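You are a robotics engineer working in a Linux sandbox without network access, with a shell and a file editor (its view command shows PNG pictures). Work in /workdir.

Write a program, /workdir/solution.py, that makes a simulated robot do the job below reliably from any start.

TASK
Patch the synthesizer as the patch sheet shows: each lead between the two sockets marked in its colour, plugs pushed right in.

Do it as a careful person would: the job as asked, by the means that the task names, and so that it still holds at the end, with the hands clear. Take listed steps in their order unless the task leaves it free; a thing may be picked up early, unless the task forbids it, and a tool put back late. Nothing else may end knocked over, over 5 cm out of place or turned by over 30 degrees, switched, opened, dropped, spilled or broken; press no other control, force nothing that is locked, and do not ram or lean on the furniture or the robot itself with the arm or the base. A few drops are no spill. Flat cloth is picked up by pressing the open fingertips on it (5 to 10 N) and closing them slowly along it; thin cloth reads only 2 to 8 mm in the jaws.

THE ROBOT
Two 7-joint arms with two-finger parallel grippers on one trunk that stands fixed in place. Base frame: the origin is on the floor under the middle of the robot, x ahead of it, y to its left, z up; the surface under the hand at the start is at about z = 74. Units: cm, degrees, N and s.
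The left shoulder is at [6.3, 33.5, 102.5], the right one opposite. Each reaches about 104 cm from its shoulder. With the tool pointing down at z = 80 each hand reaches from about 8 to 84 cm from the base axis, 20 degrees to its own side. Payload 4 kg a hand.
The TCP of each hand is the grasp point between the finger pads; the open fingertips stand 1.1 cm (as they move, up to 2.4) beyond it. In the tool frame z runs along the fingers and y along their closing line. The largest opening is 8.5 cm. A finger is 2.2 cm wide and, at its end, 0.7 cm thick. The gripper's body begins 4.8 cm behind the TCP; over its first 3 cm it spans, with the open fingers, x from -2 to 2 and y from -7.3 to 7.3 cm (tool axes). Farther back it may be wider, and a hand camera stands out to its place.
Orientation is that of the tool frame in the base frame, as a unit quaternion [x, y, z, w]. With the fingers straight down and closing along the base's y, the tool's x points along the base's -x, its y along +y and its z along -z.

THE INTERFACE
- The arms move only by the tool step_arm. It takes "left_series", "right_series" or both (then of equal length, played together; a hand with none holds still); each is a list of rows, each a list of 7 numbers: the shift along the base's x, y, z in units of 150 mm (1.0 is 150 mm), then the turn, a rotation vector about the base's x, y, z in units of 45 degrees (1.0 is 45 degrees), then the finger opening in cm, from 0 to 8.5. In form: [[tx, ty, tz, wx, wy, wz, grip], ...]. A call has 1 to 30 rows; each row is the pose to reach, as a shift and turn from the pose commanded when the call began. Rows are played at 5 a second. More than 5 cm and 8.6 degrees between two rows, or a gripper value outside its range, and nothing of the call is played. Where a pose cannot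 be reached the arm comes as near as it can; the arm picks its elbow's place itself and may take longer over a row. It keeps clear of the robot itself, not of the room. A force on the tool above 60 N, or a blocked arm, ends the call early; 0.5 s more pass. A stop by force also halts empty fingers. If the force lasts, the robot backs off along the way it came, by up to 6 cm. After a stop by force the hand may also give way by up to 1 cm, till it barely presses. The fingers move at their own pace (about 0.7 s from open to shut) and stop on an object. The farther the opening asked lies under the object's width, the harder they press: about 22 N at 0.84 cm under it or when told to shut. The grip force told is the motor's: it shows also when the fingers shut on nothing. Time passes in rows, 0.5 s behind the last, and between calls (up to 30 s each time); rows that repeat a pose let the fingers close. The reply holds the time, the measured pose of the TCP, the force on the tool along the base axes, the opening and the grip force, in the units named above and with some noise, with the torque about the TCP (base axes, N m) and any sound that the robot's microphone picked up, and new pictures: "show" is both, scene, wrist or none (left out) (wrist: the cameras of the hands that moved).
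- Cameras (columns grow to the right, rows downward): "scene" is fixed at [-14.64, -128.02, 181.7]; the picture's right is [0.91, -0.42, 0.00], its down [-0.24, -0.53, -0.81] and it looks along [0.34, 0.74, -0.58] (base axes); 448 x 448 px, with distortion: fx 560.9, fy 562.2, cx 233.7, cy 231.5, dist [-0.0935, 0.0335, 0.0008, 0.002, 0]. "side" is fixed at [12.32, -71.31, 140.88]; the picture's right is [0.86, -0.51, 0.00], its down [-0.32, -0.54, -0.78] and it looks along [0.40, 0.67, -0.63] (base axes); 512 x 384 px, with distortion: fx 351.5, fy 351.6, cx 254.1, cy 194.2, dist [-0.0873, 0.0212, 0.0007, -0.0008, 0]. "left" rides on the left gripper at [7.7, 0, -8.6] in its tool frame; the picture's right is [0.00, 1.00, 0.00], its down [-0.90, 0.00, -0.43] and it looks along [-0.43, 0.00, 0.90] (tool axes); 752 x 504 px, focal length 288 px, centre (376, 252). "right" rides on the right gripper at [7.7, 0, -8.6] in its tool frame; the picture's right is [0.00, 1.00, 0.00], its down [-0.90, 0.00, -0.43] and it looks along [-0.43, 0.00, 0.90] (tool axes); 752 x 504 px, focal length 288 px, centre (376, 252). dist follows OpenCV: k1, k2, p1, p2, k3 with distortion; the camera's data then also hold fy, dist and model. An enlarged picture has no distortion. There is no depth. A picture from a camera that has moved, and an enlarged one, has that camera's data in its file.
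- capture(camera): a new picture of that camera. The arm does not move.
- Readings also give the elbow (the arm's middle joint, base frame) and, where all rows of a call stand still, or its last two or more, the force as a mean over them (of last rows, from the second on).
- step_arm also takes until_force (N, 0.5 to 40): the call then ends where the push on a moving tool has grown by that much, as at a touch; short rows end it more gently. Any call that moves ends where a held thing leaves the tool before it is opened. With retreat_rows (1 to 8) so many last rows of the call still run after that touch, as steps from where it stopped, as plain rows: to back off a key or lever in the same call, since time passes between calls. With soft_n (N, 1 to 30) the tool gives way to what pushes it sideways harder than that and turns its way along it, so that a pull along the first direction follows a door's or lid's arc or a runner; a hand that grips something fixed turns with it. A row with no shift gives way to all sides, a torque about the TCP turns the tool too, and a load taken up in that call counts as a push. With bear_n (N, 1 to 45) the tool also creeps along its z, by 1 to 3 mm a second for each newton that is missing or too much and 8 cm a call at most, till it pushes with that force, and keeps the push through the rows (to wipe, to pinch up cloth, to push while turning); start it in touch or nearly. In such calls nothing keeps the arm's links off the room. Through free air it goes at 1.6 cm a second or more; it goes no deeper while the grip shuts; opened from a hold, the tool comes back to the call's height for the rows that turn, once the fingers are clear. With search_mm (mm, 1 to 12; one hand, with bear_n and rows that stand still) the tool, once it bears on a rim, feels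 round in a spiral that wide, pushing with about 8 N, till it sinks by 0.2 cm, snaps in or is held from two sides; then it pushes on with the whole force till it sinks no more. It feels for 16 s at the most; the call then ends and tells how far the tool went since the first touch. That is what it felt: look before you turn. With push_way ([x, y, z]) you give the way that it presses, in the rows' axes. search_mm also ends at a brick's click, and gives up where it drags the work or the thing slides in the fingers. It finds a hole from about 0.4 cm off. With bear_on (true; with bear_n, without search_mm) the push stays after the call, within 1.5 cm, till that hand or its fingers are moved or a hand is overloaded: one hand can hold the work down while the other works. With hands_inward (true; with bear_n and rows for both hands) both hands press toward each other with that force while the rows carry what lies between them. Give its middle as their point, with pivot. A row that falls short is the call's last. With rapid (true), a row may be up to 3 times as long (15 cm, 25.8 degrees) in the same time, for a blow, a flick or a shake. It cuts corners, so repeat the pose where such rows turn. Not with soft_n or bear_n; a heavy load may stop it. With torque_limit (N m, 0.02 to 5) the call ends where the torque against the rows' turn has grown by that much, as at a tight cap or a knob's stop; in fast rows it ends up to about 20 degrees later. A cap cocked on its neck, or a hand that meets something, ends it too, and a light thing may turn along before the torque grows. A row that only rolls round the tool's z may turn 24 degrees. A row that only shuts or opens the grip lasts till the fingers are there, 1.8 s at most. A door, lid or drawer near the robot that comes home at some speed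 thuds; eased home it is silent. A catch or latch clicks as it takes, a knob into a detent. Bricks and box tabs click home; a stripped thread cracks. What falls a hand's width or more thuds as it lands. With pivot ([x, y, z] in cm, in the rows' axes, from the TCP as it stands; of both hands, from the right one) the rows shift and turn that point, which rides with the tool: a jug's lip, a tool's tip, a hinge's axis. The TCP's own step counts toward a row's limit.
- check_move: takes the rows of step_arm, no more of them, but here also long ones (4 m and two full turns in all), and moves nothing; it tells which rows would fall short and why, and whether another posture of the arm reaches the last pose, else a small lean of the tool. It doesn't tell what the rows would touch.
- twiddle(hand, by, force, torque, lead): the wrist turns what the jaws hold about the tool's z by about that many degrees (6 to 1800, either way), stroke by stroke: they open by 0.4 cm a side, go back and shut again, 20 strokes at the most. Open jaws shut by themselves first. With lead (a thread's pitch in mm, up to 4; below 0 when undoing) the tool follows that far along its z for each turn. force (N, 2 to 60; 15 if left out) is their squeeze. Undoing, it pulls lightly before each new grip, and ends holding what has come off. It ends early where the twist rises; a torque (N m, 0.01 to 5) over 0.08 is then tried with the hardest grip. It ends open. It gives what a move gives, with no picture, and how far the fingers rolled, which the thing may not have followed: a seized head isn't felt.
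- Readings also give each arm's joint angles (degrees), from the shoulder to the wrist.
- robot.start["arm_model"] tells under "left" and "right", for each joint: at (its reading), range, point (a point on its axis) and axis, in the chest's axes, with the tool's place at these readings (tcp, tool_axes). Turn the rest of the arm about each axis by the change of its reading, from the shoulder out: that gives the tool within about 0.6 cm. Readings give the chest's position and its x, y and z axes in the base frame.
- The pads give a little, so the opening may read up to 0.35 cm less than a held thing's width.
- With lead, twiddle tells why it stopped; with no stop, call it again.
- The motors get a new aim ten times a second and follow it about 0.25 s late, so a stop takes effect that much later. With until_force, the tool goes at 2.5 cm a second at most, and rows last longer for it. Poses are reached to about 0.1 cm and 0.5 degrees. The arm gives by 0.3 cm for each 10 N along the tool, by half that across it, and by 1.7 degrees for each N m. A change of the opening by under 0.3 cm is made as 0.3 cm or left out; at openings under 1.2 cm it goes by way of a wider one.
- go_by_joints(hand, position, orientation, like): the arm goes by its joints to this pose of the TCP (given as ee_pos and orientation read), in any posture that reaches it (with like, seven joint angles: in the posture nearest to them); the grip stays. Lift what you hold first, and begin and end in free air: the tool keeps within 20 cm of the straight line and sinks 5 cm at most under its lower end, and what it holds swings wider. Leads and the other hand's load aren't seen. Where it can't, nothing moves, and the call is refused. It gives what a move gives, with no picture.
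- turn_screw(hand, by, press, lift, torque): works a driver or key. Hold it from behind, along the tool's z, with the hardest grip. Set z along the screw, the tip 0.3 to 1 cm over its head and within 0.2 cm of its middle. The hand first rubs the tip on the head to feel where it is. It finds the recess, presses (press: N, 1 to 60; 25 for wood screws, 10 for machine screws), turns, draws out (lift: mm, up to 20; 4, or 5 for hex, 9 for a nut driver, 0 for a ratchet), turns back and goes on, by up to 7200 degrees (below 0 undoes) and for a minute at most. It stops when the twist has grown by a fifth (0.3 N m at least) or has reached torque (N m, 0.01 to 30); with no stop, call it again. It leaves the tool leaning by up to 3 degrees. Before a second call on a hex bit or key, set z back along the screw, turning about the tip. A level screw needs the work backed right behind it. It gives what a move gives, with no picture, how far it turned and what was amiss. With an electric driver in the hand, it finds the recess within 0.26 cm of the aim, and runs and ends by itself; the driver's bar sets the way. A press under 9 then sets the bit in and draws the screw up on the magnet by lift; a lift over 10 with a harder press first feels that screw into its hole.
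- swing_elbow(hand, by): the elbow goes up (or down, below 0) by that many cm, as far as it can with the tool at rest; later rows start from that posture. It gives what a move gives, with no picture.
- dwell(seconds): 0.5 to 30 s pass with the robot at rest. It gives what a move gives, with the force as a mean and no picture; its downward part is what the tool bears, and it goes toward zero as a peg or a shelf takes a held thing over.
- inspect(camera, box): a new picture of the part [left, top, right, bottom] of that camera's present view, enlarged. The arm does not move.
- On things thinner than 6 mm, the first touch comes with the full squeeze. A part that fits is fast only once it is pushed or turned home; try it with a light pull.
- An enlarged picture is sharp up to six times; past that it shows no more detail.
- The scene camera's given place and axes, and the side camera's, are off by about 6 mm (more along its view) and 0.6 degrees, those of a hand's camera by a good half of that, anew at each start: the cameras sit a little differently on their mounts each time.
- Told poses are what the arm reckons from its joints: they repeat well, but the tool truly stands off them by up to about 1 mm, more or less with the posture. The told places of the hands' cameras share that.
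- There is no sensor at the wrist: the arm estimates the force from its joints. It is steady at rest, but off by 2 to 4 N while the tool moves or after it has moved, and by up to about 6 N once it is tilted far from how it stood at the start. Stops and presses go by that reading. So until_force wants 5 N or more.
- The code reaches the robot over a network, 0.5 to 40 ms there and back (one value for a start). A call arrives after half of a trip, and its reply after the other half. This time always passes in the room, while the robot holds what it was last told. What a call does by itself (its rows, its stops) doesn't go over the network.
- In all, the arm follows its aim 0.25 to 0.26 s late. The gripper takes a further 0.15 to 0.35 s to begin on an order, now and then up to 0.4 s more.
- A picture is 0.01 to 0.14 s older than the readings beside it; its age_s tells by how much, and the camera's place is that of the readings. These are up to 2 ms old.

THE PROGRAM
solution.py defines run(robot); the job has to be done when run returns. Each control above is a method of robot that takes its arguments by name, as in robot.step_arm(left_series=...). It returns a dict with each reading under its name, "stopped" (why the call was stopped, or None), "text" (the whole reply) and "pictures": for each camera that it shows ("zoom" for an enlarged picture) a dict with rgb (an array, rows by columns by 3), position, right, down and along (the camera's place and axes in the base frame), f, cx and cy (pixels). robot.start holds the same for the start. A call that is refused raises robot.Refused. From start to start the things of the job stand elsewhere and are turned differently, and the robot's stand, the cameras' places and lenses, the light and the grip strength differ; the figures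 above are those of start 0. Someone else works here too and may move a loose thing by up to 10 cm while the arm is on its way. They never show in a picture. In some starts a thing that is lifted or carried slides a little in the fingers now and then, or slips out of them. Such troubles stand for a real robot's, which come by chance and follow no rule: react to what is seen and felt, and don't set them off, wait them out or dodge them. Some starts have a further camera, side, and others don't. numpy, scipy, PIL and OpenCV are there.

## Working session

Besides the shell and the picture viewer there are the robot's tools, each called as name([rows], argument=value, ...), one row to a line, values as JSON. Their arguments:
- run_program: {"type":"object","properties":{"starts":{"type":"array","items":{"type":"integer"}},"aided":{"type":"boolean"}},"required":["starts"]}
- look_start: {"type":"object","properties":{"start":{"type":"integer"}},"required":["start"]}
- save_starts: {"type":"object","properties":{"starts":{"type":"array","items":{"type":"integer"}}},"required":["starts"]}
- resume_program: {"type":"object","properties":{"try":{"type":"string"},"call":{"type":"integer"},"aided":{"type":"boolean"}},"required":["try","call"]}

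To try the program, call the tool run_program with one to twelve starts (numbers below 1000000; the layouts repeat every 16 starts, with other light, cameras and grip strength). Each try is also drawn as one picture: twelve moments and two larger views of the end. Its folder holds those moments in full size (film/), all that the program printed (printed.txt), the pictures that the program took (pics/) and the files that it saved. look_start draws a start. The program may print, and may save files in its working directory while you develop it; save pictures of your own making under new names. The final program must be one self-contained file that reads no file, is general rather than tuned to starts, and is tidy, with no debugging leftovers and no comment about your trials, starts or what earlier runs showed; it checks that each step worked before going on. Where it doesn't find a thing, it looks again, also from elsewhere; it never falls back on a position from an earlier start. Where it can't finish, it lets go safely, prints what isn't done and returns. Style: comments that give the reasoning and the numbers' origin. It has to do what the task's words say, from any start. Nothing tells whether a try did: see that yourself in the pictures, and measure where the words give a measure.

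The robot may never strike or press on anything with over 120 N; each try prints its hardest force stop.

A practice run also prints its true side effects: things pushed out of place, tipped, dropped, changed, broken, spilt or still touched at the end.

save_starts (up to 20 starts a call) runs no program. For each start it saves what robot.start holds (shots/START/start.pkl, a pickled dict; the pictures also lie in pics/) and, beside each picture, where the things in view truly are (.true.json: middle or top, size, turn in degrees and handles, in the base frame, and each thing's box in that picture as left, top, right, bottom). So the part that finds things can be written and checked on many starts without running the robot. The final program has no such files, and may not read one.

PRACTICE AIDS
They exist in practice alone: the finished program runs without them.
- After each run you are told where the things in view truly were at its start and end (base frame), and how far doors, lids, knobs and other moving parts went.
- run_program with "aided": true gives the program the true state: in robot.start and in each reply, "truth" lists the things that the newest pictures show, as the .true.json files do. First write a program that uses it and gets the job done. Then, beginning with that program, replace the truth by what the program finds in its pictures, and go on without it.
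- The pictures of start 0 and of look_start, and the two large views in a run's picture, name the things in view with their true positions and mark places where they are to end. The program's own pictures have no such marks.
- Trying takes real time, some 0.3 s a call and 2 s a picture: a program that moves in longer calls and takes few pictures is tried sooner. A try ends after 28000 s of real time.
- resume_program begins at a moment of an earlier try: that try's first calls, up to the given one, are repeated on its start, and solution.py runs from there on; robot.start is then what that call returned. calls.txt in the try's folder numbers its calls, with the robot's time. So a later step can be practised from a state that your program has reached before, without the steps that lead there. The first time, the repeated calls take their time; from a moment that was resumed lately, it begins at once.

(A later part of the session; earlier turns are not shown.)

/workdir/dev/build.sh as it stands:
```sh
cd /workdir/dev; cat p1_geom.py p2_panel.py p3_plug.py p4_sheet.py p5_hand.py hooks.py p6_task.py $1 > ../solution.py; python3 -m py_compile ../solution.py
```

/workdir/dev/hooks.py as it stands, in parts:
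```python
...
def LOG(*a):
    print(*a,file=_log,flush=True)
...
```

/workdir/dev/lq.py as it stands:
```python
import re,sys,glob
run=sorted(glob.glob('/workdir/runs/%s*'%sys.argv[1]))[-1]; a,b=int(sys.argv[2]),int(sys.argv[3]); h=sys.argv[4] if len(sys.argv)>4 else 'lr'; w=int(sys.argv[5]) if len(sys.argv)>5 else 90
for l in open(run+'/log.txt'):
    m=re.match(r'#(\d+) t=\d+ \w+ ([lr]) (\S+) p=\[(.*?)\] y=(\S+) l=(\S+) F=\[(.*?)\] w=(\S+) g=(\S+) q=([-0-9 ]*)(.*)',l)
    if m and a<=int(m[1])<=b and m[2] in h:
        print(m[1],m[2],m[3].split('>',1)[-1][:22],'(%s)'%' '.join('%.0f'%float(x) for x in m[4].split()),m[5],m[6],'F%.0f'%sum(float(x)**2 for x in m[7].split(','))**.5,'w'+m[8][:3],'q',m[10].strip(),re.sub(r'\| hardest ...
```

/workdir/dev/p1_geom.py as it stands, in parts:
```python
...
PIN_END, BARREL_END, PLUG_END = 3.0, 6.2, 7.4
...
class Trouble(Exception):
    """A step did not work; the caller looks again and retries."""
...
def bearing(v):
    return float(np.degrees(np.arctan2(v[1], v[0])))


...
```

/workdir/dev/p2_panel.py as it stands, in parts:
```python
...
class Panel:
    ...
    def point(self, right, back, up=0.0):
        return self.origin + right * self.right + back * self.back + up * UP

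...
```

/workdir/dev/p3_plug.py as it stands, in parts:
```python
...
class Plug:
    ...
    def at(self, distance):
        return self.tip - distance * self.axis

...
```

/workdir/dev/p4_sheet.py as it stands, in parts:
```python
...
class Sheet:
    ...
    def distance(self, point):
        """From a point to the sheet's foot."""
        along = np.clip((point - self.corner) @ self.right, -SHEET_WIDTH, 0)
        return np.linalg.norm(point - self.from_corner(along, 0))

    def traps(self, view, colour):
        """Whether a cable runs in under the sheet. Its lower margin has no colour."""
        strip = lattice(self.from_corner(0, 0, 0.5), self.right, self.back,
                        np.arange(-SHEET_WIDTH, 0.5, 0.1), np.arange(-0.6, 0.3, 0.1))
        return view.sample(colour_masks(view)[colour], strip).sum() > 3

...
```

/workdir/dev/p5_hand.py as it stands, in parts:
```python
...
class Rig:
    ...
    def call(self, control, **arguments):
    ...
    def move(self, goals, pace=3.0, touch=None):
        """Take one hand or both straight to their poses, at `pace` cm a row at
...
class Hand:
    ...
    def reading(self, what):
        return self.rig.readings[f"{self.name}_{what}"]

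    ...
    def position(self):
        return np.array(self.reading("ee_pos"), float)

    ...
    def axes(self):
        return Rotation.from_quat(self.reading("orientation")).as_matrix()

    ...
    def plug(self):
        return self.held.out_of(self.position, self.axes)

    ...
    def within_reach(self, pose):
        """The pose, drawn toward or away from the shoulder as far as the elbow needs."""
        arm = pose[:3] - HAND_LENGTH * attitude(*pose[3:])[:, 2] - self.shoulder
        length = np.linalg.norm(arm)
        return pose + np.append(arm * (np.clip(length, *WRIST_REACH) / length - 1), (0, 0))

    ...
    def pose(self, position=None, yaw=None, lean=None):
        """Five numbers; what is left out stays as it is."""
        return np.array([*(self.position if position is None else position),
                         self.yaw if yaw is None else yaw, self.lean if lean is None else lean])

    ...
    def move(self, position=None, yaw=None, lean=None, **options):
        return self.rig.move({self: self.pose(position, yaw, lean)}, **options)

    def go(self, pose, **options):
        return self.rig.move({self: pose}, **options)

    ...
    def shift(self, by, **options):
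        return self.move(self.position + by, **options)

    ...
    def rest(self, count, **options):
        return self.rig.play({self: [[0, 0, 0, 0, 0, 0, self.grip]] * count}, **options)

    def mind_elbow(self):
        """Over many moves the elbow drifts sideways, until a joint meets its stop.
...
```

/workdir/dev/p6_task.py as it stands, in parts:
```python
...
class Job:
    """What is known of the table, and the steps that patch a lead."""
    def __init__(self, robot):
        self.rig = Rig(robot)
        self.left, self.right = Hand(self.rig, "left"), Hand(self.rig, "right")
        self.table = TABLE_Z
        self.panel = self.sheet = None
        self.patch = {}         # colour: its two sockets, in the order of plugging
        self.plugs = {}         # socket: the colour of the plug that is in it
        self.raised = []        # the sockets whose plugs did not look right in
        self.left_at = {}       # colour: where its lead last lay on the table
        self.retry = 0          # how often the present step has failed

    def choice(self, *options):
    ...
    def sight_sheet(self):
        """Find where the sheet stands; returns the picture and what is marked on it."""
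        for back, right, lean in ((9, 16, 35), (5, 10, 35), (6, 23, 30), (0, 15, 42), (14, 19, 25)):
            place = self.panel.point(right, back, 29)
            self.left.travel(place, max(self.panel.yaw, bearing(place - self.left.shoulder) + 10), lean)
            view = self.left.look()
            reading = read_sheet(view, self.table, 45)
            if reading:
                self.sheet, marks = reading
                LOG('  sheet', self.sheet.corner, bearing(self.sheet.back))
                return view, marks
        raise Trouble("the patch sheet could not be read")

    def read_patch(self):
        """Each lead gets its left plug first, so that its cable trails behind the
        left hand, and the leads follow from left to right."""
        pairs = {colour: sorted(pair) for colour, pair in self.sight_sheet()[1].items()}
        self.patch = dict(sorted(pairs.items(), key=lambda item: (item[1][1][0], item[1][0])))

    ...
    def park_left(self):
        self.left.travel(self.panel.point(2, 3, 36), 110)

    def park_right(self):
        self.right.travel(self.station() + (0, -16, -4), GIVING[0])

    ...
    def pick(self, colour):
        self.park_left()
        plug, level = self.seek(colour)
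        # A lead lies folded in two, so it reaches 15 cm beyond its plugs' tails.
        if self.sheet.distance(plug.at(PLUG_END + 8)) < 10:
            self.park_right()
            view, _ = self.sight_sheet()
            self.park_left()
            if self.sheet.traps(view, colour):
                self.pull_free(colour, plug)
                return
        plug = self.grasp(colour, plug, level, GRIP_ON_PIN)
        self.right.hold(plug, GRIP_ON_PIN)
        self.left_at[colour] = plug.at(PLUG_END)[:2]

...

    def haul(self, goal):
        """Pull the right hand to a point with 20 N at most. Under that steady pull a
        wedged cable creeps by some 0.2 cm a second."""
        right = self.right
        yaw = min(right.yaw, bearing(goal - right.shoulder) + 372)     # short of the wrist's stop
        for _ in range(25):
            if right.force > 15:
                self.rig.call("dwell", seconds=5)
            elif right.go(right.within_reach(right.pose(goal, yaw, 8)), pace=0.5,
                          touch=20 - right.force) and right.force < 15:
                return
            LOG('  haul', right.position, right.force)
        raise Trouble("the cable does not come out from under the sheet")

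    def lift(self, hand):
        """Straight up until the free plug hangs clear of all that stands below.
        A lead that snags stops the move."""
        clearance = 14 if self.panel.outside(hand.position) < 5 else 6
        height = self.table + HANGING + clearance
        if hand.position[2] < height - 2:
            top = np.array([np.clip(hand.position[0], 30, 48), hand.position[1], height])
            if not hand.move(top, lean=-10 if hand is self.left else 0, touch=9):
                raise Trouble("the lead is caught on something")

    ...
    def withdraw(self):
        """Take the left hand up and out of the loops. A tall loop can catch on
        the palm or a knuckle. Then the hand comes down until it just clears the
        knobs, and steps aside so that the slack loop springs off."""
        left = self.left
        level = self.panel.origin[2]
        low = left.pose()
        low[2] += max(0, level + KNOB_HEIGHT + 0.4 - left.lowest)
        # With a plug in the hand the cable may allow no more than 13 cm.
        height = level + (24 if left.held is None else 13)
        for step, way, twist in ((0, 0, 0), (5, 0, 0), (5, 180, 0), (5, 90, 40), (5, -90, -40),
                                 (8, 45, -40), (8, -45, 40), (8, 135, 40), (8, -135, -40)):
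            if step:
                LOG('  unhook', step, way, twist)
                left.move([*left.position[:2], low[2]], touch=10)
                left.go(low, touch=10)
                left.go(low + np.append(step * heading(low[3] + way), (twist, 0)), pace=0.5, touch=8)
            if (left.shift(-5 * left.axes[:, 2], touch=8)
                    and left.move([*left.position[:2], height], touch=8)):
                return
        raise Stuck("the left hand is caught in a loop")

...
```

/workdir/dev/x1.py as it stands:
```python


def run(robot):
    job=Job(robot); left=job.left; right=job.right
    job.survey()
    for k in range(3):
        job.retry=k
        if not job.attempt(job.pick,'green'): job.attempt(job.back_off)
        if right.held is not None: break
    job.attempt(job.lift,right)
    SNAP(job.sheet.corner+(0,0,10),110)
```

View /workdir/runs/036_start11/film.png

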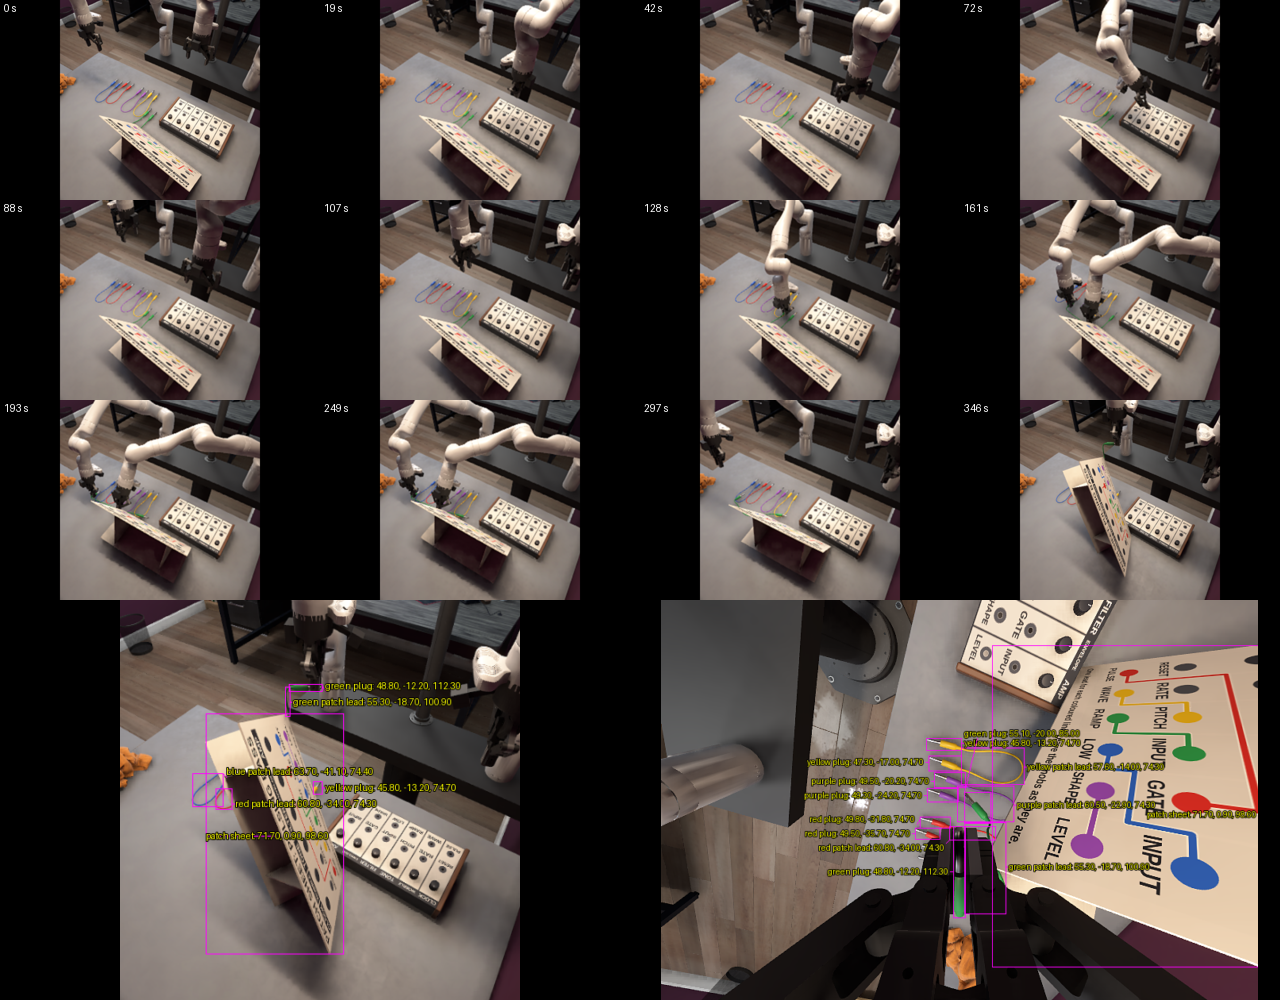

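```bash
cd /workdir/dev; cat ../runs/033_start11/log.txt | grep -v PIC | cut -c1-190; cat x2.py | head -40 | cut -c1-220
```

```text
#1 t=103 step_ r set_grip>rest p=[ 57.7  -10.09  76.71] y=-7 l=0 F=[0.7, 0.4, 0.6] w=3.0 g=0.1 q=19 52 -10 80 10 49 142 
#2 t=104 step_ r shift>glide p=[ 57.71 -10.09  79.14] y=-7 l=0 F=[-0.2, -0.9, -1.6] w=3.0 g=0.0 q=18 50 -10 79 10 52 142 
#3 t=105 step_ r shift>glide p=[ 61.89 -10.61  79.13] y=-7 l=0 F=[1.3, 0.4, -0.6] w=3.0 g=0.0 q=16 54 -11 69 10 57 145 
#4 t=108 step_ r shift>glide p=[ 61.89 -10.59  76.69] y=-7 l=0 F=[0.0, -0.5, -0.2] w=3.0 g=0.1 q=17 56 -11 70 11 54 144 
#5 t=109 step_ r set_grip>rest p=[ 61.9  -10.6   76.76] y=-7 l=0 F=[0.4, -1.4, 1.4] w=1.4 g=29.9 q=17 56 -11 70 11 54 144 
#6 t=110 step_ r shift>glide p=[ 61.86 -10.58  78.15] y=-7 l=0 F=[1.6, -1.1, -2.4] w=1.4 g=29.8 q=16 55 -11 70 11 56 144 
#7 t=117 step_ r glide p=[ 65.25 -25.92  77.99] y=9 l=8 F=[1.1, -0.2, -0.9] w=1.4 g=29.2 q=-6 52 -22 82 25 43 164 
#8 t=118 swing r glide>mind_elbow p=[ 65.25 -25.91  78.02] y=9 l=8 F=[0.7, -0.8, -0.9] w=1.4 g=30.1 q=-3 51 -17 82 19 42 168 right hand out of reach, approached as far as the arm can: row 1
#9 t=121 step_ l travel>glide p=[ 55.47  10.46 105.94] y=41 l=-0 F=[1.3, -1.2, -1.2] w=0.0 g=25.0 q=20 33 -9 58 4 88 112 
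#10 t=125 step_ l travel>glide p=[59.65 -5.32 97.52] y=-20 l=-0 F=[0.4, -0.2, -0.8] w=0.0 g=23.8 q=31 56 -19 30 16 94 160 
#11 t=126 step_ l travel>glide p=[ 67.37 -10.86 101.34] y=-20 l=20 F=[1.8, -0.8, -1.1] w=0.0 g=24.1 q=34 55 -17 30 21 77 158 
#12 t=134 step_ l glide p=[ 69.17 -12.04  85.09] y=-21 l=20 F=[1.3, -1.4, -1.8] w=0.0 g=24.2 q=33 63 -15 43 23 57 153 
#13 t=138 step_ l glide p=[ 71.36 -13.05  78.64] y=-20 l=20 F=[2.3, -0.5, -3.3] w=0.0 g=23.5 q=34 71 -15 36 24 56 154 
F [1.3, -0.9, -2.6] [2.3, -0.5, -3.3]
#16 t=140 step_ r glide p=[ 69.16 -29.3   77.47] y=9 l=8 F=[0.0, 0.0, 0.1] w=1.4 g=29.7 q=-10 58 -27 72 30 49 166 
#17 t=142 step_ r shift>glide p=[ 69.16 -30.34  77.48] y=9 l=8 F=[0.1, 0.7, 0.4] w=1.4 g=30.1 q=-11 58 -27 73 30 49 167 
F [ 69.16 -30.34  77.48] [0.1, 0.7, 0.4] [2.3, -0.4, -3.4]
#18 t=144 step_ r shift>glide p=[ 69.2  -31.3   77.57] y=9 l=8 F=[0.9, 0.7, -1.0] w=1.4 g=30.0 q=-14 58 -30 72 32 50 167 
F [ 69.2  -31.3   77.57] [0.9, 0.7, -1.0] [2.3, -0.4, -3.3]
#19 t=146 step_ r shift>glide p=[ 69.13 -32.35  77.48] y=9 l=8 F=[0.7, 1.3, -1.5] w=1.4 g=29.4 q=-15 58 -30 73 33 49 167 
F [ 69.13 -32.35  77.48] [0.7, 1.3, -1.5] [2.1, -0.5, -3.3]
#20 t=148 step_ r shift>glide p=[ 69.14 -33.07  77.48] y=9 l=8 F=[1.7, 3.7, -1.3] w=1.4 g=29.7 q=-16 58 -31 73 33 49 168 
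F [ 69.14 -33.07  77.48] [1.7, 3.7, -1.3] [2.9, -2.0, -3.6]
#21 t=150 step_ r shift>glide p=[ 69.11 -33.83  77.44] y=9 l=8 F=[1.1, 7.7, -1.5] w=1.4 g=30.0 q=-17 58 -31 73 33 49 169 
F [ 69.11 -33.83  77.44] [1.1, 7.7, -1.5] [2.2, -4.6, -1.3]
#22 t=152 step_ r shift>glide p=[ 69.18 -34.51  77.43] y=9 l=8 F=[0.4, 9.9, -1.7] w=1.4 g=30.2 q=-18 59 -34 72 36 50 168 
F [ 69.18 -34.51  77.43] [0.4, 9.9, -1.7] [1.5, -10.1, -2.1]
#23 t=154 step_ r shift>glide p=[ 69.15 -35.17  77.37] y=9 l=8 F=[1.4, 13.3, -0.6] w=1.4 g=29.7 q=-20 59 -34 72 36 50 169 
F [ 69.15 -35.17  77.37] [1.4, 13.3, -0.6] [1.1, -11.9, -3.6]
#24 t=156 step_ r shift>glide p=[ 69.13 -35.97  77.39] y=10 l=8 F=[1.5, 14.9, -0.1] w=1.4 g=29.6 q=-20 59 -34 72 36 50 170 
F [ 69.13 -35.97  77.39] [1.5, 14.9, -0.1] [5.0, -14.4, -2.8]
#25 t=158 step_ r shift>glide p=[ 69.15 -36.64  77.36] y=10 l=8 F=[0.0, 17.9, -2.5] w=1.4 g=29.6 q=-21 60 -35 72 36 51 171 
F [ 69.15 -36.64  77.36] [0.0, 17.9, -2.5] [2.2, -17.0, -2.6]
#26 t=160 step_ r shift>glide p=[ 69.11 -37.29  77.44] y=10 l=8 F=[-0.1, 21.8, -1.0] w=1.4 g=30.2 q=-22 60 -35 72 36 51 171 
F [ 69.11 -37.29  77.44] [-0.1, 21.8, -1.0] [2.5, -16.8, -1.3]
#27 t=162 step_ r shift>glide p=[ 69.12 -38.03  77.38] y=10 l=8 F=[-0.1, 24.3, -1.3] w=1.4 g=29.7 q=-22 60 -35 72 36 51 172 
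F [ 69.12 -38.03  77.38] [-0.1, 24.3, -1.3] [3.5, -21.8, -1.1]
#28 t=172 dwell r  p=[ 69.13 -38.96  77.36] y=10 l=8 F=[0.7, 16.3, -2.5] w=1.4 g=29.4 q=-22 60 -34 72 37 51 172 
F [ 69.13 -38.96  77.36] [0.7, 16.3, -2.5] [4.0, -17.6, -3.1]
#30 t=174 step_ r shift>glide p=[ 69.18 -39.48  77.39] y=10 l=8 F=[0.8, 19.6, -1.8] w=1.4 g=29.5 q=-25 61 -39 71 40 53 172 
F [ 69.18 -39.48  77.39] [0.8, 19.6, -1.8] [4.1, -17.2, -2.2]
#31 t=176 step_ r shift>glide p=[ 69.11 -40.19  77.38] y=10 l=8 F=[1.5, 22.6, -1.9] w=1.4 g=29.9 q=-26 61 -39 72 40 52 172 
F [ 69.11 -40.19  77.38] [1.5, 22.6, -1.9] [3.1, -21.0, -2.0]
#32 t=178 step_ r shift>glide p=[ 69.13 -43.34  77.47] y=9 l=8 F=[1.5, -0.3, -1.8] w=1.4 g=29.9 q=-27 61 -38 71 41 53 172 
F [ 69.13 -43.34  77.47] [1.5, -0.3, -1.8] [1.5, -0.4, -2.6]
#33 t=180 step_ r shift>glide p=[ 69.16 -44.38  77.46] y=9 l=8 F=[1.3, 0.1, -1.2] w=1.4 g=29.7 q=-31 63 -43 69 44 55 174 
F [ 69.16 -44.38  77.46] [1.3, 0.1, -1.2] [1.3, -0.3, -2.8]
#34 t=182 step_ r shift>glide p=[ 69.2  -45.33  77.48] y=9 l=8 F=[1.2, 1.0, -2.6] w=1.4 g=29.5 q=-31 64 -43 68 43 56 175 
F [ 69.2  -45.33  77.48] [1.2, 1.0, -2.6] [1.3, -0.2, -2.8]
#35 t=184 step_ r shift>glide p=[ 69.17 -46.37  77.51] y=9 l=8 F=[1.5, -0.5, -2.9] w=1.4 g=29.7 q=-32 64 -43 68 43 57 176 
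F [ 69.17 -46.37  77.51] [1.5, -0.5, -2.9] [1.3, -0.4, -2.9]
F [1.5, -0.5, -2.9] [1.3, -0.4, -2.9]


def run(robot):
    job=Job(robot); left=job.left; right=job.right; _rig[0]=job.rig
    s=7 if right.position[0]<50 else 11
    st=_pickle.load(open(f'/workdir/runs/021_start{s}/state.pkl','rb')) if False else STATES[s]
    job.panel=Panel(*st['panel']); job.sheet=sh=Sheet(*st['sheet']); left.mount=np.array(st['ml']); right.mount=np.array(st['mr'])
    right.held=Plug(*st['held']); right.grip=0; right.last_yaw=st['yr']; left.last_yaw=110
    robot.start['pictures']={c:robot.capture(camera=c)['pictures'][c] for c in ('side','scene')}
    cam='scene' if s==7 else 'side'
    l,r,b,t=SHEET_EDGES
    corner=sh.points((r,b))
    def shots():
        SNAP(corner+(0,0,4),60 if s==7 else 85,cam); LOG('F',right.reading('ft_force'),left.reading('ft_force'))
    plug=right.plug
    right.set_grip(3.0); right.shift(2.5*UP); right.shift(-4.2*plug.axis); right.shift(-2.5*UP,pace=0.5); right.set_grip(0)
    right.shift(1.5*UP)
    corner=np.array([69.26,-10.34,75.21]); sh.origin+=(-0.53,-0.71,0)
    way=heading(bearing(sh.right)+6)
    right.move(corner*(1,1,0)+(0,0,78)+16*way-4*sh.back,yaw=right.yaw+15,lean=8,touch=10)
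    spot=sh.points((r,b+3.2))+2.4*sh.right+0.5*sh.back
    yaw=bearing(spot-left.shoulder)+15
    for lean in range(0,45,5):
        pose=left.pose(spot,yaw,lean)
        if left.reaches(pose): break
    ax=attitude(yaw,lean)
    left.grip=0
    left.travel(spot+16*UP-8*ax[:,2],yaw,lean)
    left.move(spot-7*ax[:,2],touch=8)
    left.move(spot,pace=0.6,touch=8)
    shots(); left.look_closely(corner,7)
    right.move(corner*(1,1,0)+(0,0,77.5)+19*way,touch=10)
    n=0
    for k in range(40):
        f=np.linalg.norm(right.reading('ft_force'))
        if f<24: right.shift(1.0*way,pace=0.25,touch=25)
        else:
            right.rig.call('dwell',seconds=10); n+=1; left.look_closely(corner,5)
        LOG('F',right.position,right.reading('ft_force'),left.reading('ft_force'))
        if n>=9 or right.position[1]<-46: break
```

```bash
cd /workdir/dev; python3 - <<'EOF'
s=open('p6_task.py').read()
old=s[s.index("    def haul(self, goal):"):s.index("    def lift(self, hand):")]
new='''    def haul(self, goal):
        """Pull the right hand to a point. A wedged cable creeps out under a steady
        20 N, and each cm adds some 4 N. Short steps set that pull, because after
        a stop by force the left hand would give way too."""
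        right = self.right
        yaw = min(right.yaw, bearing(goal - right.shoulder) + 372)     # short of the wrist's stop
        end = right.within_reach(right.pose(goal, yaw, 8))
        for _ in range(40):
            way = end - right.pose()
            length = np.linalg.norm(way[:3])
            if length < 1:
                return
            if right.force > 22:
                self.rig.call("dwell", seconds=5)
            else:
                step = np.clip((25 - right.force) / 8, 0.7, min(length, 2))
                right.go(right.pose() + way * step / length, pace=0.3, touch=35)
            LOG('  haul', right.position, right.force, self.left.position)
        raise Trouble("the cable does not come out from under the sheet")

'''
s=s.replace(old,new)
s=s.replace('''        self.left_at = {}       # colour: where its lead last lay on the table
''','''        self.left_at = {}       # colour: where its lead last lay on the table
        self.trapped = set()    # the colours whose cables run in under the sheet
''')
s=s.replace('''        """Find where the sheet stands; returns the picture and what is marked on it."""''','''        """Find where the sheet stands and what it traps; returns what is marked on it."""''')
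s=s.replace('''                LOG('  sheet', self.sheet.corner, bearing(self.sheet.back))
                return view, marks
''','''                self.trapped = {colour for colour in marks if self.sheet.traps(view, colour)}
                LOG('  sheet', self.sheet.corner, bearing(self.sheet.back), self.trapped)
                return marks
''')
s=s.replace("self.sight_sheet()[1].items()","self.sight_sheet().items()")
s=s.replace('''        if self.sheet.distance(plug.at(PLUG_END + 8)) < 10:
            self.park_right()
            view, _ = self.sight_sheet()
            self.park_left()
            if self.sheet.traps(view, colour):
''','''        if colour in self.trapped or self.sheet.distance(plug.at(PLUG_END + 8)) < 10:
            self.park_right()
            self.sight_sheet()
            self.park_left()
            if colour in self.trapped:
''')
s=s.replace('''            if (left.shift(-5 * left.axes[:, 2], touch=8)
                    and left.move([*left.position[:2], height], touch=8)):''','''            if (left.shift(-5 * left.axes[:, 2], touch=8)
                    and left.go(left.within_reach(left.pose([*left.position[:2], height])), touch=8)):''')
open('p6_task.py','w').write(s)
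EOF
sh build.sh x1.py
python3 - <<'EOF'
import re,glob
for f in sorted(glob.glob('/workdir/runs/020_start*/log.txt')):
    out={'l':[], 'r':[]}; first={}
    for l in open(f):
        m=re.match(r'#(\d+) t=\d+ \S+ ([lr]) .* q=([-\d ]+)',l)
        if m:
            q=[int(a) for a in m.group(3).split()[:7]]
            out[m.group(2)].append(q)
            if abs(q[0])>100 and q[1]<0 and m.group(2) not in first: first[m.group(2)]=m.group(1)
    import numpy as np
    r=np.array(out['r']); L=np.array(out['l'])
    print(f.split('/')[3],'R j1',r[:,0].min(),r[:,0].max(),'j2',r[:,1].min(),'j3',r[:,2].min(),r[:,2].max(),' L j1',L[:,0].min(),L[:,0].max(),'j2',L[:,1].min(),'j3',L[:,2].min(),L[:,2].max(),first)
EOF
```

```text
020_start32 R j1 -28 39 j2 2 j3 -30 43  L j1 -1 72 j2 -6 j3 -22 36 {}
020_start33 R j1 -22 175 j2 -77 j3 -32 176  L j1 -7 68 j2 -16 j3 -26 55 {'r': '292'}
020_start34 R j1 -30 52 j2 0 j3 -17 74  L j1 1 79 j2 -12 j3 -26 46 {}
020_start35 R j1 -43 160 j2 -37 j3 -85 150  L j1 -14 67 j2 -22 j3 -33 48 {'r': '214'}
020_start36 R j1 -38 176 j2 -78 j3 -78 175  L j1 -18 75 j2 -12 j3 -16 46 {'r': '216'}
020_start37 R j1 -37 68 j2 -2 j3 -68 41  L j1 -22 58 j2 -20 j3 -34 42 {}
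020_start39 R j1 -26 71 j2 -6 j3 -62 41  L j1 -16 44 j2 -10 j3 -35 33 {}
020_start41 R j1 -32 49 j2 -1 j3 -22 64  L j1 3 73 j2 -16 j3 -20 42 {}
020_start42 R j1 -10 65 j2 -4 j3 -46 46  L j1 -17 54 j2 -13 j3 -40 44 {}
020_start43 R j1 -49 176 j2 -32 j3 -94 151  L j1 -2 67 j2 4 j3 -21 29 {'r': '1864'}
020_start45 R j1 -34 176 j2 -34 j3 -35 175  L j1 8 77 j2 -14 j3 -31 51 {'r': '214'}
020_start47 R j1 -25 59 j2 0 j3 -30 64  L j1 -13 68 j2 -5 j3 -22 37 {}
```

run_program(starts=[39,11,27,43])

```text
start 39: the program ran to its end; ended at 308 s after 122 calls; force stops 0; side effects: green lead b is still touched; picture: runs/037_start39/film.png
truly, at the start (base frame, cm): red patch lead middle [48.8, -18.4, 74.3]; red plug middle [37.7, -20.5, 74.7], turned -90.0 degrees; red plug middle [37.7, -16.5, 74.7], turned 91.0 degrees; yellow patch lead middle [43.7, 0.0, 74.3]; yellow plug middle [32.6, -2.0, 74.7], turned -90.0 degrees; yellow plug middle [32.6, 2.0, 74.7], turned 90.0 degrees; green patch lead middle [53.9, 12.3, 74.4]; green plug middle [43.2, 8.1, 74.7], turned -79.0 degrees; green plug middle [42.5, 12.0, 74.7], turned 101.0 degrees; blue patch lead middle [49.2, -25.8, 74.3]; blue plug middle [38.1, -27.5, 74.7], turned -91.0 degrees; blue plug middle [38.1, -23.6, 74.7], turned 89.0 degrees; purple patch lead middle [45.2, -7.4, 74.3]; purple plug middle [34.1, -9.5, 74.7], turned -90.0 degrees; purple plug middle [34.1, -5.5, 74.7], turned 91.0 degrees; synthesizer amp knob middle [45.3, 21.1, 80.0], turned to 135.0 degrees (shut 0.0, open 270.0)
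truly, at the end (base frame, cm): red patch lead middle [48.8, -18.2, 74.3]; red plug middle [37.7, -20.5, 74.7], turned -90.0 degrees; red plug middle [37.7, -16.5, 74.7], turned 92.0 degrees; yellow patch lead middle [43.6, -0.8, 74.3]; yellow plug middle [32.7, -2.0, 74.7], turned -94.0 degrees; yellow plug middle [32.3, 2.0, 74.7], turned 86.0 degrees; green patch lead middle [53.2, -6.5, 98.7]; green plug middle [53.4, -7.5, 79.9], turned 124.0 degrees; green plug middle [48.1, -0.7, 112.3], turned 26.0 degrees; blue patch lead middle [49.2, -25.4, 74.3]; blue plug middle [38.1, -27.5, 74.7], turned -91.0 degrees; blue plug middle [38.1, -23.6, 74.7], turned 91.0 degrees; purple patch lead middle [45.2, -7.8, 74.3]; purple plug middle [34.1, -9.5, 74.7], turned -90.0 degrees; purple plug middle [34.1, -5.5, 74.7], turned 88.0 degrees; synthesizer clock knob middle [50.2, 47.2, 80.0], turned to 135.0 degrees (shut 0.0, open 270.0)
truly, parts that move: synthesizer amp knob turns from 0 (shut) to 270 (open) degrees: 135 at the start, 135 to 135 on the way, 135 at the end; synthesizer filter knob turns from 0 (shut) to 270 (open) degrees: 135 at the start, 135 to 135 on the way, 135 at the end; synthesizer tone knob turns from 0 (shut) to 270 (open) degrees: 135 at the start, 135 to 135 on the way, 135 at the end; synthesizer envelope knob turns from 0 (shut) to 270 (open) degrees: 135 at the start, 135 to 135 on the way, 135 at the end; synthesizer clock knob turns from 0 (shut) to 270 (open) degrees: 135 at the start, 135 to 135 on the way, 135 at the end

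start 11: the program ran to its end; ended at 340 s after 130 calls; force stops 0; side effects: green lead a is still touched; picture: runs/037_start11/film.png
truly, at the start (base frame, cm): red patch lead middle [60.8, -34.8, 74.3]; red plug middle [49.5, -35.7, 74.7], turned -97.0 degrees; red plug middle [50.0, -31.8, 74.7], turned 83.0 degrees; yellow patch lead middle [58.7, -15.0, 74.3]; yellow plug middle [47.6, -17.0, 74.7], turned -90.0 degrees; yellow plug middle [47.6, -13.0, 74.7], turned 90.0 degrees; green patch lead middle [71.1, -10.5, 74.5]; green plug middle [60.0, -10.4, 74.7], turned -96.0 degrees; green plug middle [60.4, -6.5, 74.7], turned 84.0 degrees; blue patch lead middle [63.7, -41.6, 74.4]; blue plug middle [52.6, -43.4, 74.7], turned -90.0 degrees; blue plug middle [52.6, -39.4, 74.7], turned 90.0 degrees; purple patch lead middle [60.5, -22.9, 74.3]; purple plug middle [49.3, -24.2, 74.7], turned -94.0 degrees; purple plug middle [49.5, -20.2, 74.7], turned 87.0 degrees; synthesizer amp knob middle [58.2, 3.7, 80.0], turned to 135.0 degrees (shut 0.0, open 270.0)
truly, at the end (base frame, cm): red patch lead middle [60.8, -34.9, 74.3]; red plug middle [49.5, -35.6, 74.7], turned -100.0 degrees; red plug middle [50.0, -31.7, 74.7], turned 82.0 degrees; yellow patch lead middle [58.7, -14.6, 74.3]; yellow plug middle [47.6, -17.0, 74.7], turned -90.0 degrees; yellow plug middle [47.7, -13.0, 74.7], turned 94.0 degrees; green patch lead middle [55.4, -43.8, 98.3]; green plug middle [50.3, -45.4, 112.4], turned -103.0 degrees; green plug middle [54.3, -43.2, 79.2], turned 142.0 degrees; blue patch lead middle [63.7, -41.5, 74.4]; blue plug middle [52.5, -43.4, 74.7], turned -91.0 degrees; blue plug middle [52.6, -39.4, 74.7], turned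 89.0 degrees; purple patch lead middle [60.3, -24.0, 74.3]; purple plug middle [49.2, -24.1, 74.7], turned -101.0 degrees; purple plug middle [49.5, -20.2, 74.7], turned 84.0 degrees; synthesizer clock knob middle [58.6, 30.2, 80.0], turned to 135.0 degrees (shut 0.0, open 270.0)
truly, parts that move: synthesizer amp knob turns from 0 (shut) to 270 (open) degrees: 135 at the start, 135 to 135 on the way, 135 at the end; synthesizer tone knob turns from 0 (shut) to 270 (open) degrees: 135 at the start, 135 to 135 on the way, 135 at the end; synthesizer filter knob turns from 0 (shut) to 270 (open) degrees: 135 at the start, 135 to 135 on the way, 135 at the end; synthesizer envelope knob turns from 0 (shut) to 270 (open) degrees: 135 at the start, 135 to 135 on the way, 135 at the end; synthesizer clock knob turns from 0 (shut) to 270 (open) degrees: 135 at the start, 135 to 135 on the way, 135 at the end

start 27: the program ran to its end; ended at 334 s after 127 calls; force stops 0; side effects: green lead a is still touched; picture: runs/037_start27/film.png
truly, at the start (base frame, cm): red patch lead middle [60.8, -34.8, 74.3]; red plug middle [49.5, -35.7, 74.7], turned -97.0 degrees; red plug middle [50.0, -31.8, 74.7], turned 83.0 degrees; yellow patch lead middle [58.7, -15.0, 74.3]; yellow plug middle [47.6, -17.0, 74.7], turned -90.0 degrees; yellow plug middle [47.6, -13.0, 74.7], turned 90.0 degrees; green patch lead middle [71.1, -10.5, 74.5]; green plug middle [60.0, -10.4, 74.7], turned -96.0 degrees; green plug middle [60.4, -6.5, 74.7], turned 84.0 degrees; blue patch lead middle [63.7, -41.6, 74.4]; blue plug middle [52.6, -43.4, 74.7], turned -90.0 degrees; blue plug middle [52.6, -39.4, 74.7], turned 90.0 degrees; purple patch lead middle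 [60.5, -22.9, 74.3]; purple plug middle [49.3, -24.2, 74.7], turned -94.0 degrees; purple plug middle [49.5, -20.2, 74.7], turned 87.0 degrees; synthesizer envelope knob middle [58.3, 9.0, 80.0], turned to 135.0 degrees (shut 0.0, open 270.0)
truly, at the end (base frame, cm): red patch lead middle [60.8, -35.0, 74.3]; red plug middle [49.5, -35.6, 74.7], turned -101.0 degrees; red plug middle [50.0, -31.7, 74.7], turned 83.0 degrees; yellow patch lead middle [58.8, -14.5, 74.3]; yellow plug middle [47.6, -17.0, 74.7], turned -90.0 degrees; yellow plug middle [47.7, -13.0, 74.7], turned 95.0 degrees; green patch lead middle [54.5, -42.9, 98.5]; green plug middle [50.2, -45.6, 112.6], turned -96.0 degrees; green plug middle [54.1, -41.4, 79.6], turned -80.0 degrees; blue patch lead middle [63.5, -42.0, 74.4]; blue plug middle [52.3, -43.4, 74.7], turned -94.0 degrees; blue plug middle [52.5, -39.5, 74.7], turned -100.0 degrees; purple patch lead middle [60.5, -23.0, 74.3]; purple plug middle [49.3, -24.2, 74.7], turned -94.0 degrees; purple plug middle [49.5, -20.2, 74.7], turned 87.0 degrees; synthesizer clock knob middle [58.6, 30.2, 80.0], turned to 135.0 degrees (shut 0.0, open 270.0)
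truly, parts that move: synthesizer envelope knob turns from 0 (shut) to 270 (open) degrees: 135 at the start, 135 to 135 on the way, 135 at the end; synthesizer tone knob turns from 0 (shut) to 270 (open) degrees: 135 at the start, 135 to 135 on the way, 135 at the end; synthesizer filter knob turns from 0 (shut) to 270 (open) degrees: 135 at the start, 135 to 135 on the way, 135 at the end; synthesizer clock knob turns from 0 (shut) to 270 (open) degrees: 135 at the start, 135 to 135 on the way, 135 at the end; synthesizer amp knob turns from 0 (shut) to 270 (open) degrees: 135 at the start, 135 to 135 on the way, 135 at the end

start 43: the program ran to its end; ended at 349 s after 131 calls; force stops 0; side effects: green lead b is still touched; picture: runs/037_start43/film.png
truly, at the start (base frame, cm): red patch lead middle [60.8, -34.8, 74.3]; red plug middle [49.5, -35.7, 74.7], turned -97.0 degrees; red plug middle [50.0, -31.8, 74.7], turned 83.0 degrees; yellow patch lead middle [58.7, -15.0, 74.3]; yellow plug middle [47.6, -17.0, 74.7], turned -90.0 degrees; yellow plug middle [47.6, -13.0, 74.7], turned 90.0 degrees; green patch lead middle [71.1, -10.5, 74.5]; green plug middle [60.0, -10.4, 74.7], turned -96.0 degrees; green plug middle [60.4, -6.5, 74.7], turned 84.0 degrees; blue patch lead middle [63.7, -41.6, 74.4]; blue plug middle [52.6, -43.4, 74.7], turned -90.0 degrees; blue plug middle [52.6, -39.4, 74.7], turned 90.0 degrees; purple patch lead middle [60.5, -22.9, 74.3]; purple plug middle [49.3, -24.2, 74.7], turned -94.0 degrees; purple plug middle [49.5, -20.2, 74.7], turned 87.0 degrees; synthesizer amp knob middle [58.2, 3.7, 80.0], turned to 135.0 degrees (shut 0.0, open 270.0)
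truly, at the end (base frame, cm): red patch lead middle [60.2, -36.2, 74.3]; red plug middle [49.4, -35.6, 74.7], turned -104.0 degrees; red plug middle [49.3, -32.0, 74.7], turned 69.0 degrees; yellow patch lead middle [63.8, -25.8, 74.5]; yellow plug middle [52.7, -19.8, 74.7], turned -116.0 degrees; yellow plug middle [56.3, -19.7, 74.7], turned 48.0 degrees; green patch lead middle [57.7, -22.2, 99.2]; green plug middle [55.8, -23.2, 81.7], turned 86.0 degrees; green plug middle [50.0, -19.0, 112.6], turned 69.0 degrees; blue patch lead middle [63.6, -42.6, 74.4]; blue plug middle [52.5, -43.3, 74.7], turned -96.0 degrees; blue plug middle [52.6, -39.4, 74.7], turned 82.0 degrees; purple patch lead middle [59.0, -28.6, 74.3]; purple plug middle [49.1, -23.7, 74.7], turned -128.0 degrees; purple plug middle [50.6, -21.2, 74.7], turned 55.0 degrees; synthesizer clock knob middle [58.6, 30.2, 80.0], turned to 135.0 degrees (shut 0.0, open 270.0)
truly, parts that move: synthesizer amp knob turns from 0 (shut) to 270 (open) degrees: 135 at the start, 135 to 135 on the way, 135 at the end; synthesizer tone knob turns from 0 (shut) to 270 (open) degrees: 135 at the start, 135 to 135 on the way, 135 at the end; synthesizer filter knob turns from 0 (shut) to 270 (open) degrees: 135 at the start, 135 to 135 on the way, 135 at the end; synthesizer envelope knob turns from 0 (shut) to 270 (open) degrees: 135 at the start, 135 to 135 on the way, 135 at the end; synthesizer clock knob turns from 0 (shut) to 270 (open) degrees: 135 at the start, 135 to 135 on the way, 135 at the end
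```

```bash
cd /workdir/runs; for s in 39 11 27 43; do echo == $s; grep -E "sheet [^p]|TROUBLE|STEP|  short|heard" 037_start$s/log.txt | grep -v PIC | cut -c1-120; grep "haul \[" 037_start$s/log.txt | python3 -c "
import sys,re
o=[]
for l in sys.stdin:
    n=[float(x) for x in re.findall(r'-?[\d.]+',l)]; o.append('%.0f:%.0f'%(n[1],n[3]))
print(' '.join(o), n[4:])"; done; cd ../dev; python3 lq.py 020_start36 205 222 r 100;  python3 lq.py 020_start33 283 306 r 100
```

```text
== 39
  sheet [57.33  2.77 74.  ] -9.955780352038119 {'green'}
STEP green pick
  sheet [57.53  2.79 74.03] -10.000512689641297 {'green'}
  sheet [57.25  2.39 74.03] 3.8298624303698143 set()
STEP green pick
STEP <<run_path>.Hand object at 0x7fe32b5e8690> lift
6:2 4:3 3:3 1:3 -1:11 -2:15 -3:18 -5:3 -7:2 -9:2 -10:2 -12:1 -13:2 -14:2 -16:1 -17:2 -19:1 -21:2 -23:3 -25:2 -27:2 -29:2 -31:2 -32:2 [60.04, 0.26, 78.56]
== 11
  sheet [ 69.87 -10.02  74.  ] -6.172247403154515 {'green'}
STEP green pick
  sheet [ 69.11 -10.79  74.03] -6.244681492846355 {'green'}
  sheet [ 69.24 -10.78  74.03] 0.5076279790190199 set()
STEP green pick
STEP <<run_path>.Hand object at 0x7f92e53e5090> lift
-28:1 -29:2 -30:1 -31:2 -32:5 -34:10 -35:17 -36:20 -36:23 -37:21 -37:24 -37:23 -37:20 -38:24 -38:21 -38:25 -39:21 -39:25 -39:22 -40:20 -40:22 -40:25 -41:22 -41:26 -41:22 -41:21 -42:24 -42:22 -45:1 -46:2 [71.83, -13.18, 78.54]
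== 27
  sheet [ 68.92 -11.11  74.  ] -5.327264136030137 {'green'}
STEP green pick
  sheet [ 69.37 -10.88  74.  ] -5.433251747179739 {'green'}
  sheet [ 69.63 -10.95  74.  ] 2.845773184392329 set()
STEP green pick
STEP <<run_path>.Hand object at 0x7fb90c1e9090> lift
-28:4 -29:4 -30:2 -31:2 -33:4 -34:10 -35:19 -36:22 -36:22 -36:18 -37:23 -37:19 -38:23 -38:18 -39:23 -39:20 -39:23 -40:20 -40:22 -40:19 -41:23 -41:21 -41:24 -42:21 -42:25 -42:22 -42:21 -43:24 -43:21 -46:2 [72.15, -13.3, 78.57]
== 43
  sheet [ 69.54 -11.27  74.  ] -5.85604607496424 {'green'}
STEP green pick
  sheet [ 69.3  -10.77  73.98] -5.989620551743343 {'green'}
  sheet [ 69.32 -10.95  73.98] 1.6802525227274572 set()
STEP green pick
STEP <<run_path>.Hand object at 0x7f1d84fe4690> lift
-28:2 -29:2 -30:1 -31:2 -32:5 -34:11 -35:17 -36:20 -36:23 -36:19 -37:23 -37:20 -38:24 -38:20 -38:22 -39:20 -39:23 -39:19 -40:24 -40:23 -40:20 -40:23 -41:21 -41:24 -41:21 -42:25 -42:23 -42:21 -45:1 -46:1 [72.08, -13.18, 78.46]
205 r glide (37 -37 95) 7 0 F4 w2.2 q 15 8 25 119 -4 54 -162 head pan, tilt: [-8.4, 58.2]
207 r glide (36 -27 95) 7 -0 F4 w2.2 q 52 8 46 121 -8 54 -175 head pan, tilt: [-8.4, 58.2]
209 r glide (36 -31 82) 6 -0 F3 w2.2 q 31 25 36 131 -29 31 -146 head pan, tilt: [-8.4, 58.2]
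210 r glide>mind_elbow (36 -31 82) 6 0 F3 w2.2 q 22 23 24 131 -20 29 -156 right hand out of reach, approached as far as the arm can: row 1 | head pan, tilt: [-8.4, 58.2]
211 r glide (36 -31 78) 6 -0 F3 w2.2 q 17 30 18 133 -26 21 -150 head pan, tilt: [-8.4, 58.2]
212 r glide (36 -31 77) 6 -0 F3 w2.2 q 14 33 15 133 -29 17 -148 head pan, tilt: [-8.4, 58.2]
213 r pick>set_grip>rest (36 -31 76) 6 0 F3 w0.6 q 14 33 14 134 -29 16 -148 head pan, tilt: [-8.4, 58.2]
214 r glide (36 -31 115) 6 -0 F1 w0.6 q 96 13 114 91 -12 95 -157 head pan, tilt: [-8.4, 58.2]
215 r glide>mind_elbow (36 -31 115) 6 -0 F2 w0.6 q 102 10 115 91 -9 94 -162 right hand out of reach, approached as far as the arm can: row 1 | head pan, tilt: [-8.4, 58.2]
216 r glide (42 -8 112) 90 45 F3 w0.6 q 140 -11 132 102 -40 69 -84 head pan, tilt: [-8.4, 58.2]
287 r glide (38 -19 106) -180 -5 F3 w8.5 q 24 3 -1 100 2 72 -26 
289 r glide (37 -27 105) 86 -2 F3 w2.1 q 20 2 7 104 2 75 -107 
290 r glide (36 -34 104) -0 -0 F1 w2.1 q 75 30 113 110 -27 84 -136 
291 r glide>mind_elbow (36 -34 104) -0 -0 F2 w2.1 q 102 6 113 110 -5 73 -167 right hand out of reach, approached as far as the arm can: row 1
292 r glide (36 -39 94) -0 0 F2 w2.1 q 119 -9 129 121 8 53 -175 
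294 r glide (36 -33 95) 0 0 F4 w2.1 q 171 -6 175 121 0 53 -176 right hand out of reach, approached as far as the arm can: row 4 (row 4: joint 3, 7 at its end (1 is
295 r glide (35 -32 94) 1 0 F2 w2.1 q 171 -6 175 122 -1 53 -175 right hand out of reach, approached as far as the arm can: row 1 (row 1: joint 3, 7 at its end (1 is
297 r back_off>rest (36 -32 94) 1 0 F2 w2.1 q 171 -6 175 122 -1 53 -175 
298 r glide (35 -32 101) 1 0 F3 w2.1 q 167 -0 172 114 -1 66 -175 right hand out of reach, approached as far as the arm can: row 4 (row 4: joint 3, 7 at its end (1 is
299 r glide (35 -32 102) 1 0 F3 w2.1 q 167 0 170 111 -0 69 -176 
300 r glide (35 -32 103) 61 0 F2 w2.1 q 159 0 163 111 -0 70 -115 
301 r glide (35 -32 103) -175 0 F2 w2.1 q 146 2 150 110 -1 71 9 
302 r glide (35 -32 104) -55 -0 F1 w2.1 q 136 2 141 110 -2 72 131 
303 r glide (35 -32 104) -7 0 F1 w2.1 q 155 2 158 109 -0 72 176 right hand out of reach, approached as far as the arm can: row 13 (row 13: joint 3, 7 at its end (1 
304 r glide (35 -32 104) -7 0 F2 w2.1 q 155 1 158 109 0 72 176 right hand out of reach, approached as far as the arm can: row 1 (row 1: joint 7 at its end (1 is at
305 r glide (37 -25 105) -97 0 F2 w8.5 q 151 -1 140 104 1 75 72 
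306 r glide (38 -19 106) -180 0 F2 w8.5 q 151 -9 123 98 8 78 -29 
```

```bash
cd /workdir/dev; cat > x4.py <<'EOF'


def run(robot):
    job=Job(robot); left=job.left; right=job.right; _rig[0]=job.rig
    a=list(right.reading("joint angles")); LOG(a)
    a[0],a[2]=a[0]-a[2],0
    r=job.rig.call("go_by_joints",hand="right",position=right.reading("ee_pos"),orientation=right.reading("orientation"),like=a)
    LOG(r['text'])
    right.grip=0
    right.mind_elbow()
    right.rest(10)
EOF
sh build.sh x4.py
```

```text
(no output)
```

resume_program(try="020_start36", call=216)

```text
start 36: the program crashed; ended at 528 s after 1 calls; force stops 0; side effects: red lead a is still touched; picture: runs/038_start36/film.png
truly, at the start (base frame, cm): red patch lead middle [49.3, -28.0, 74.3]; red plug middle [38.4, -31.0, 74.7], turned -85.0 degrees; red plug middle [38.0, -27.1, 74.7], turned 96.0 degrees; yellow patch lead middle [48.7, -9.9, 74.3]; yellow plug middle [37.6, -12.0, 74.7], turned -90.0 degrees; yellow plug middle [37.6, -8.0, 74.7], turned 90.0 degrees; green patch lead middle [48.7, -0.1, 74.3]; green plug middle [37.5, -1.2, 74.7], turned -95.0 degrees; green plug middle [37.8, 2.8, 74.7], turned 86.0 degrees; blue patch lead middle [53.7, -36.4, 74.3]; blue plug middle [42.6, -38.4, 74.7], turned -90.0 degrees; blue plug middle [42.6, -34.4, 74.7], turned 90.0 degrees; purple patch lead middle [48.5, -16.7, 74.3]; purple plug middle [37.4, -18.9, 74.7], turned -88.0 degrees; purple plug middle [37.3, -15.0, 74.7], turned 92.0 degrees; synthesizer amp knob middle [44.1, 11.0, 80.0], turned to 135.0 degrees (shut 0.0, open 270.0)
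truly, at the end (base frame, cm): red patch lead middle [43.1, 1.2, 102.8]; red plug middle [42.0, -5.5, 112.4], turned 81.0 degrees; red plug middle [42.0, 1.9, 83.9], turned -86.0 degrees; yellow patch lead middle [38.2, 31.8, 83.0]; yellow plug middle [41.1, 34.6, 79.9], turned 180.0 degrees; yellow plug middle [44.2, 27.9, 79.9], turned -29.0 degrees; green patch lead middle [44.5, 26.6, 88.2]; green plug middle [42.4, 22.9, 79.9], turned -30.0 degrees; green plug middle [39.3, 29.7, 79.9], turned 180.0 degrees; blue patch lead middle [53.7, -36.4, 74.3]; blue plug middle [42.6, -38.4, 74.7], turned -90.0 degrees; blue plug middle [42.6, -34.4, 74.7], turned 90.0 degrees; purple patch lead middle [48.5, -16.7, 74.3]; purple plug middle [37.4, -18.9, 74.7], turned -88.0 degrees; purple plug middle [37.3, -15.0, 74.7], turned 92.0 degrees; synthesizer clock knob middle [53.1, 35.9, 80.0], turned to 135.0 degrees (shut 0.0, open 270.0)
truly, parts that move: synthesizer amp knob turns from 0 (shut) to 270 (open) degrees: 135 at the start, 135 to 135 on the way, 135 at the end; synthesizer filter knob turns from 0 (shut) to 270 (open) degrees: 135 at the start, 135 to 135 on the way, 135 at the end; synthesizer envelope knob turns from 0 (shut) to 270 (open) degrees: 135 at the start, 135 to 135 on the way, 135 at the end; synthesizer tone knob turns from 0 (shut) to 270 (open) degrees: 135 at the start, 135 to 135 on the way, 135 at the end; synthesizer clock knob turns from 0 (shut) to 270 (open) degrees: 135 at the start, 135 to 135 on the way, 135 at the end; synthesizer wobble knob turns from 0 (shut) to 270 (open) degrees: 135 at the start, 135 to 135 on the way, 135 at the end
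Traceback (most recent call last):
  File "solution.py", line 676, in call
    reply = getattr(self.robot, control)(**arguments)
Refused: it found no way there; nothing moved

The above exception was the direct cause of the following exception:

Traceback (most recent call last):
  File "solution.py", line 1752, in run
    r=job.rig.call("go_by_joints",hand="right",position=right.reading("ee_pos"),orientation=right.reading("orientation"),like=a)
  File "solution.py", line 906, in _logged
    r=_call(self,control,**kw); _n[0]+=1
  File "solution.py", line 678, in call
    raise Trouble(f"{control} was refused: {refusal}") from refusal
<run_path>.Trouble: go_by_joints was refused: it found no way there; nothing moved
```

```bash
cd /workdir/dev; cat > x4.py <<'EOF'


def run(robot):
    job=Job(robot); left=job.left; right=job.right; _rig[0]=job.rig
    right.grip=0; right.last_yaw=90
    def tryit(like,pos=None):
        try:
            r=job.rig.call("go_by_joints",hand="right",position=pos or right.reading("ee_pos"),orientation=right.reading("orientation"),like=like)
            LOG('ok',like); return True
        except Trouble as t: LOG('no',like,t)
    a=list(right.reading("joint angles")); LOG(a, left.position)
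    for like in ([90,-10,80]+a[3:], [40,10,40]+a[3:], [9,10,8,100,-40,70,-85]):
        tryit(like)
    right.move([40,-24,112],90,0)
    a=list(right.reading("joint angles"))
    for like in ([a[0]-a[2],abs(a[1]),0]+a[3:], [a[0]-a[2]/2,a[1],a[2]/2]+a[3:],[a[0]-a[2],abs(a[1]),0]+a[3:]):
        tryit(like)
    right.rest(10)
EOF
sh build.sh x4.py
```

```text
(no output)
```

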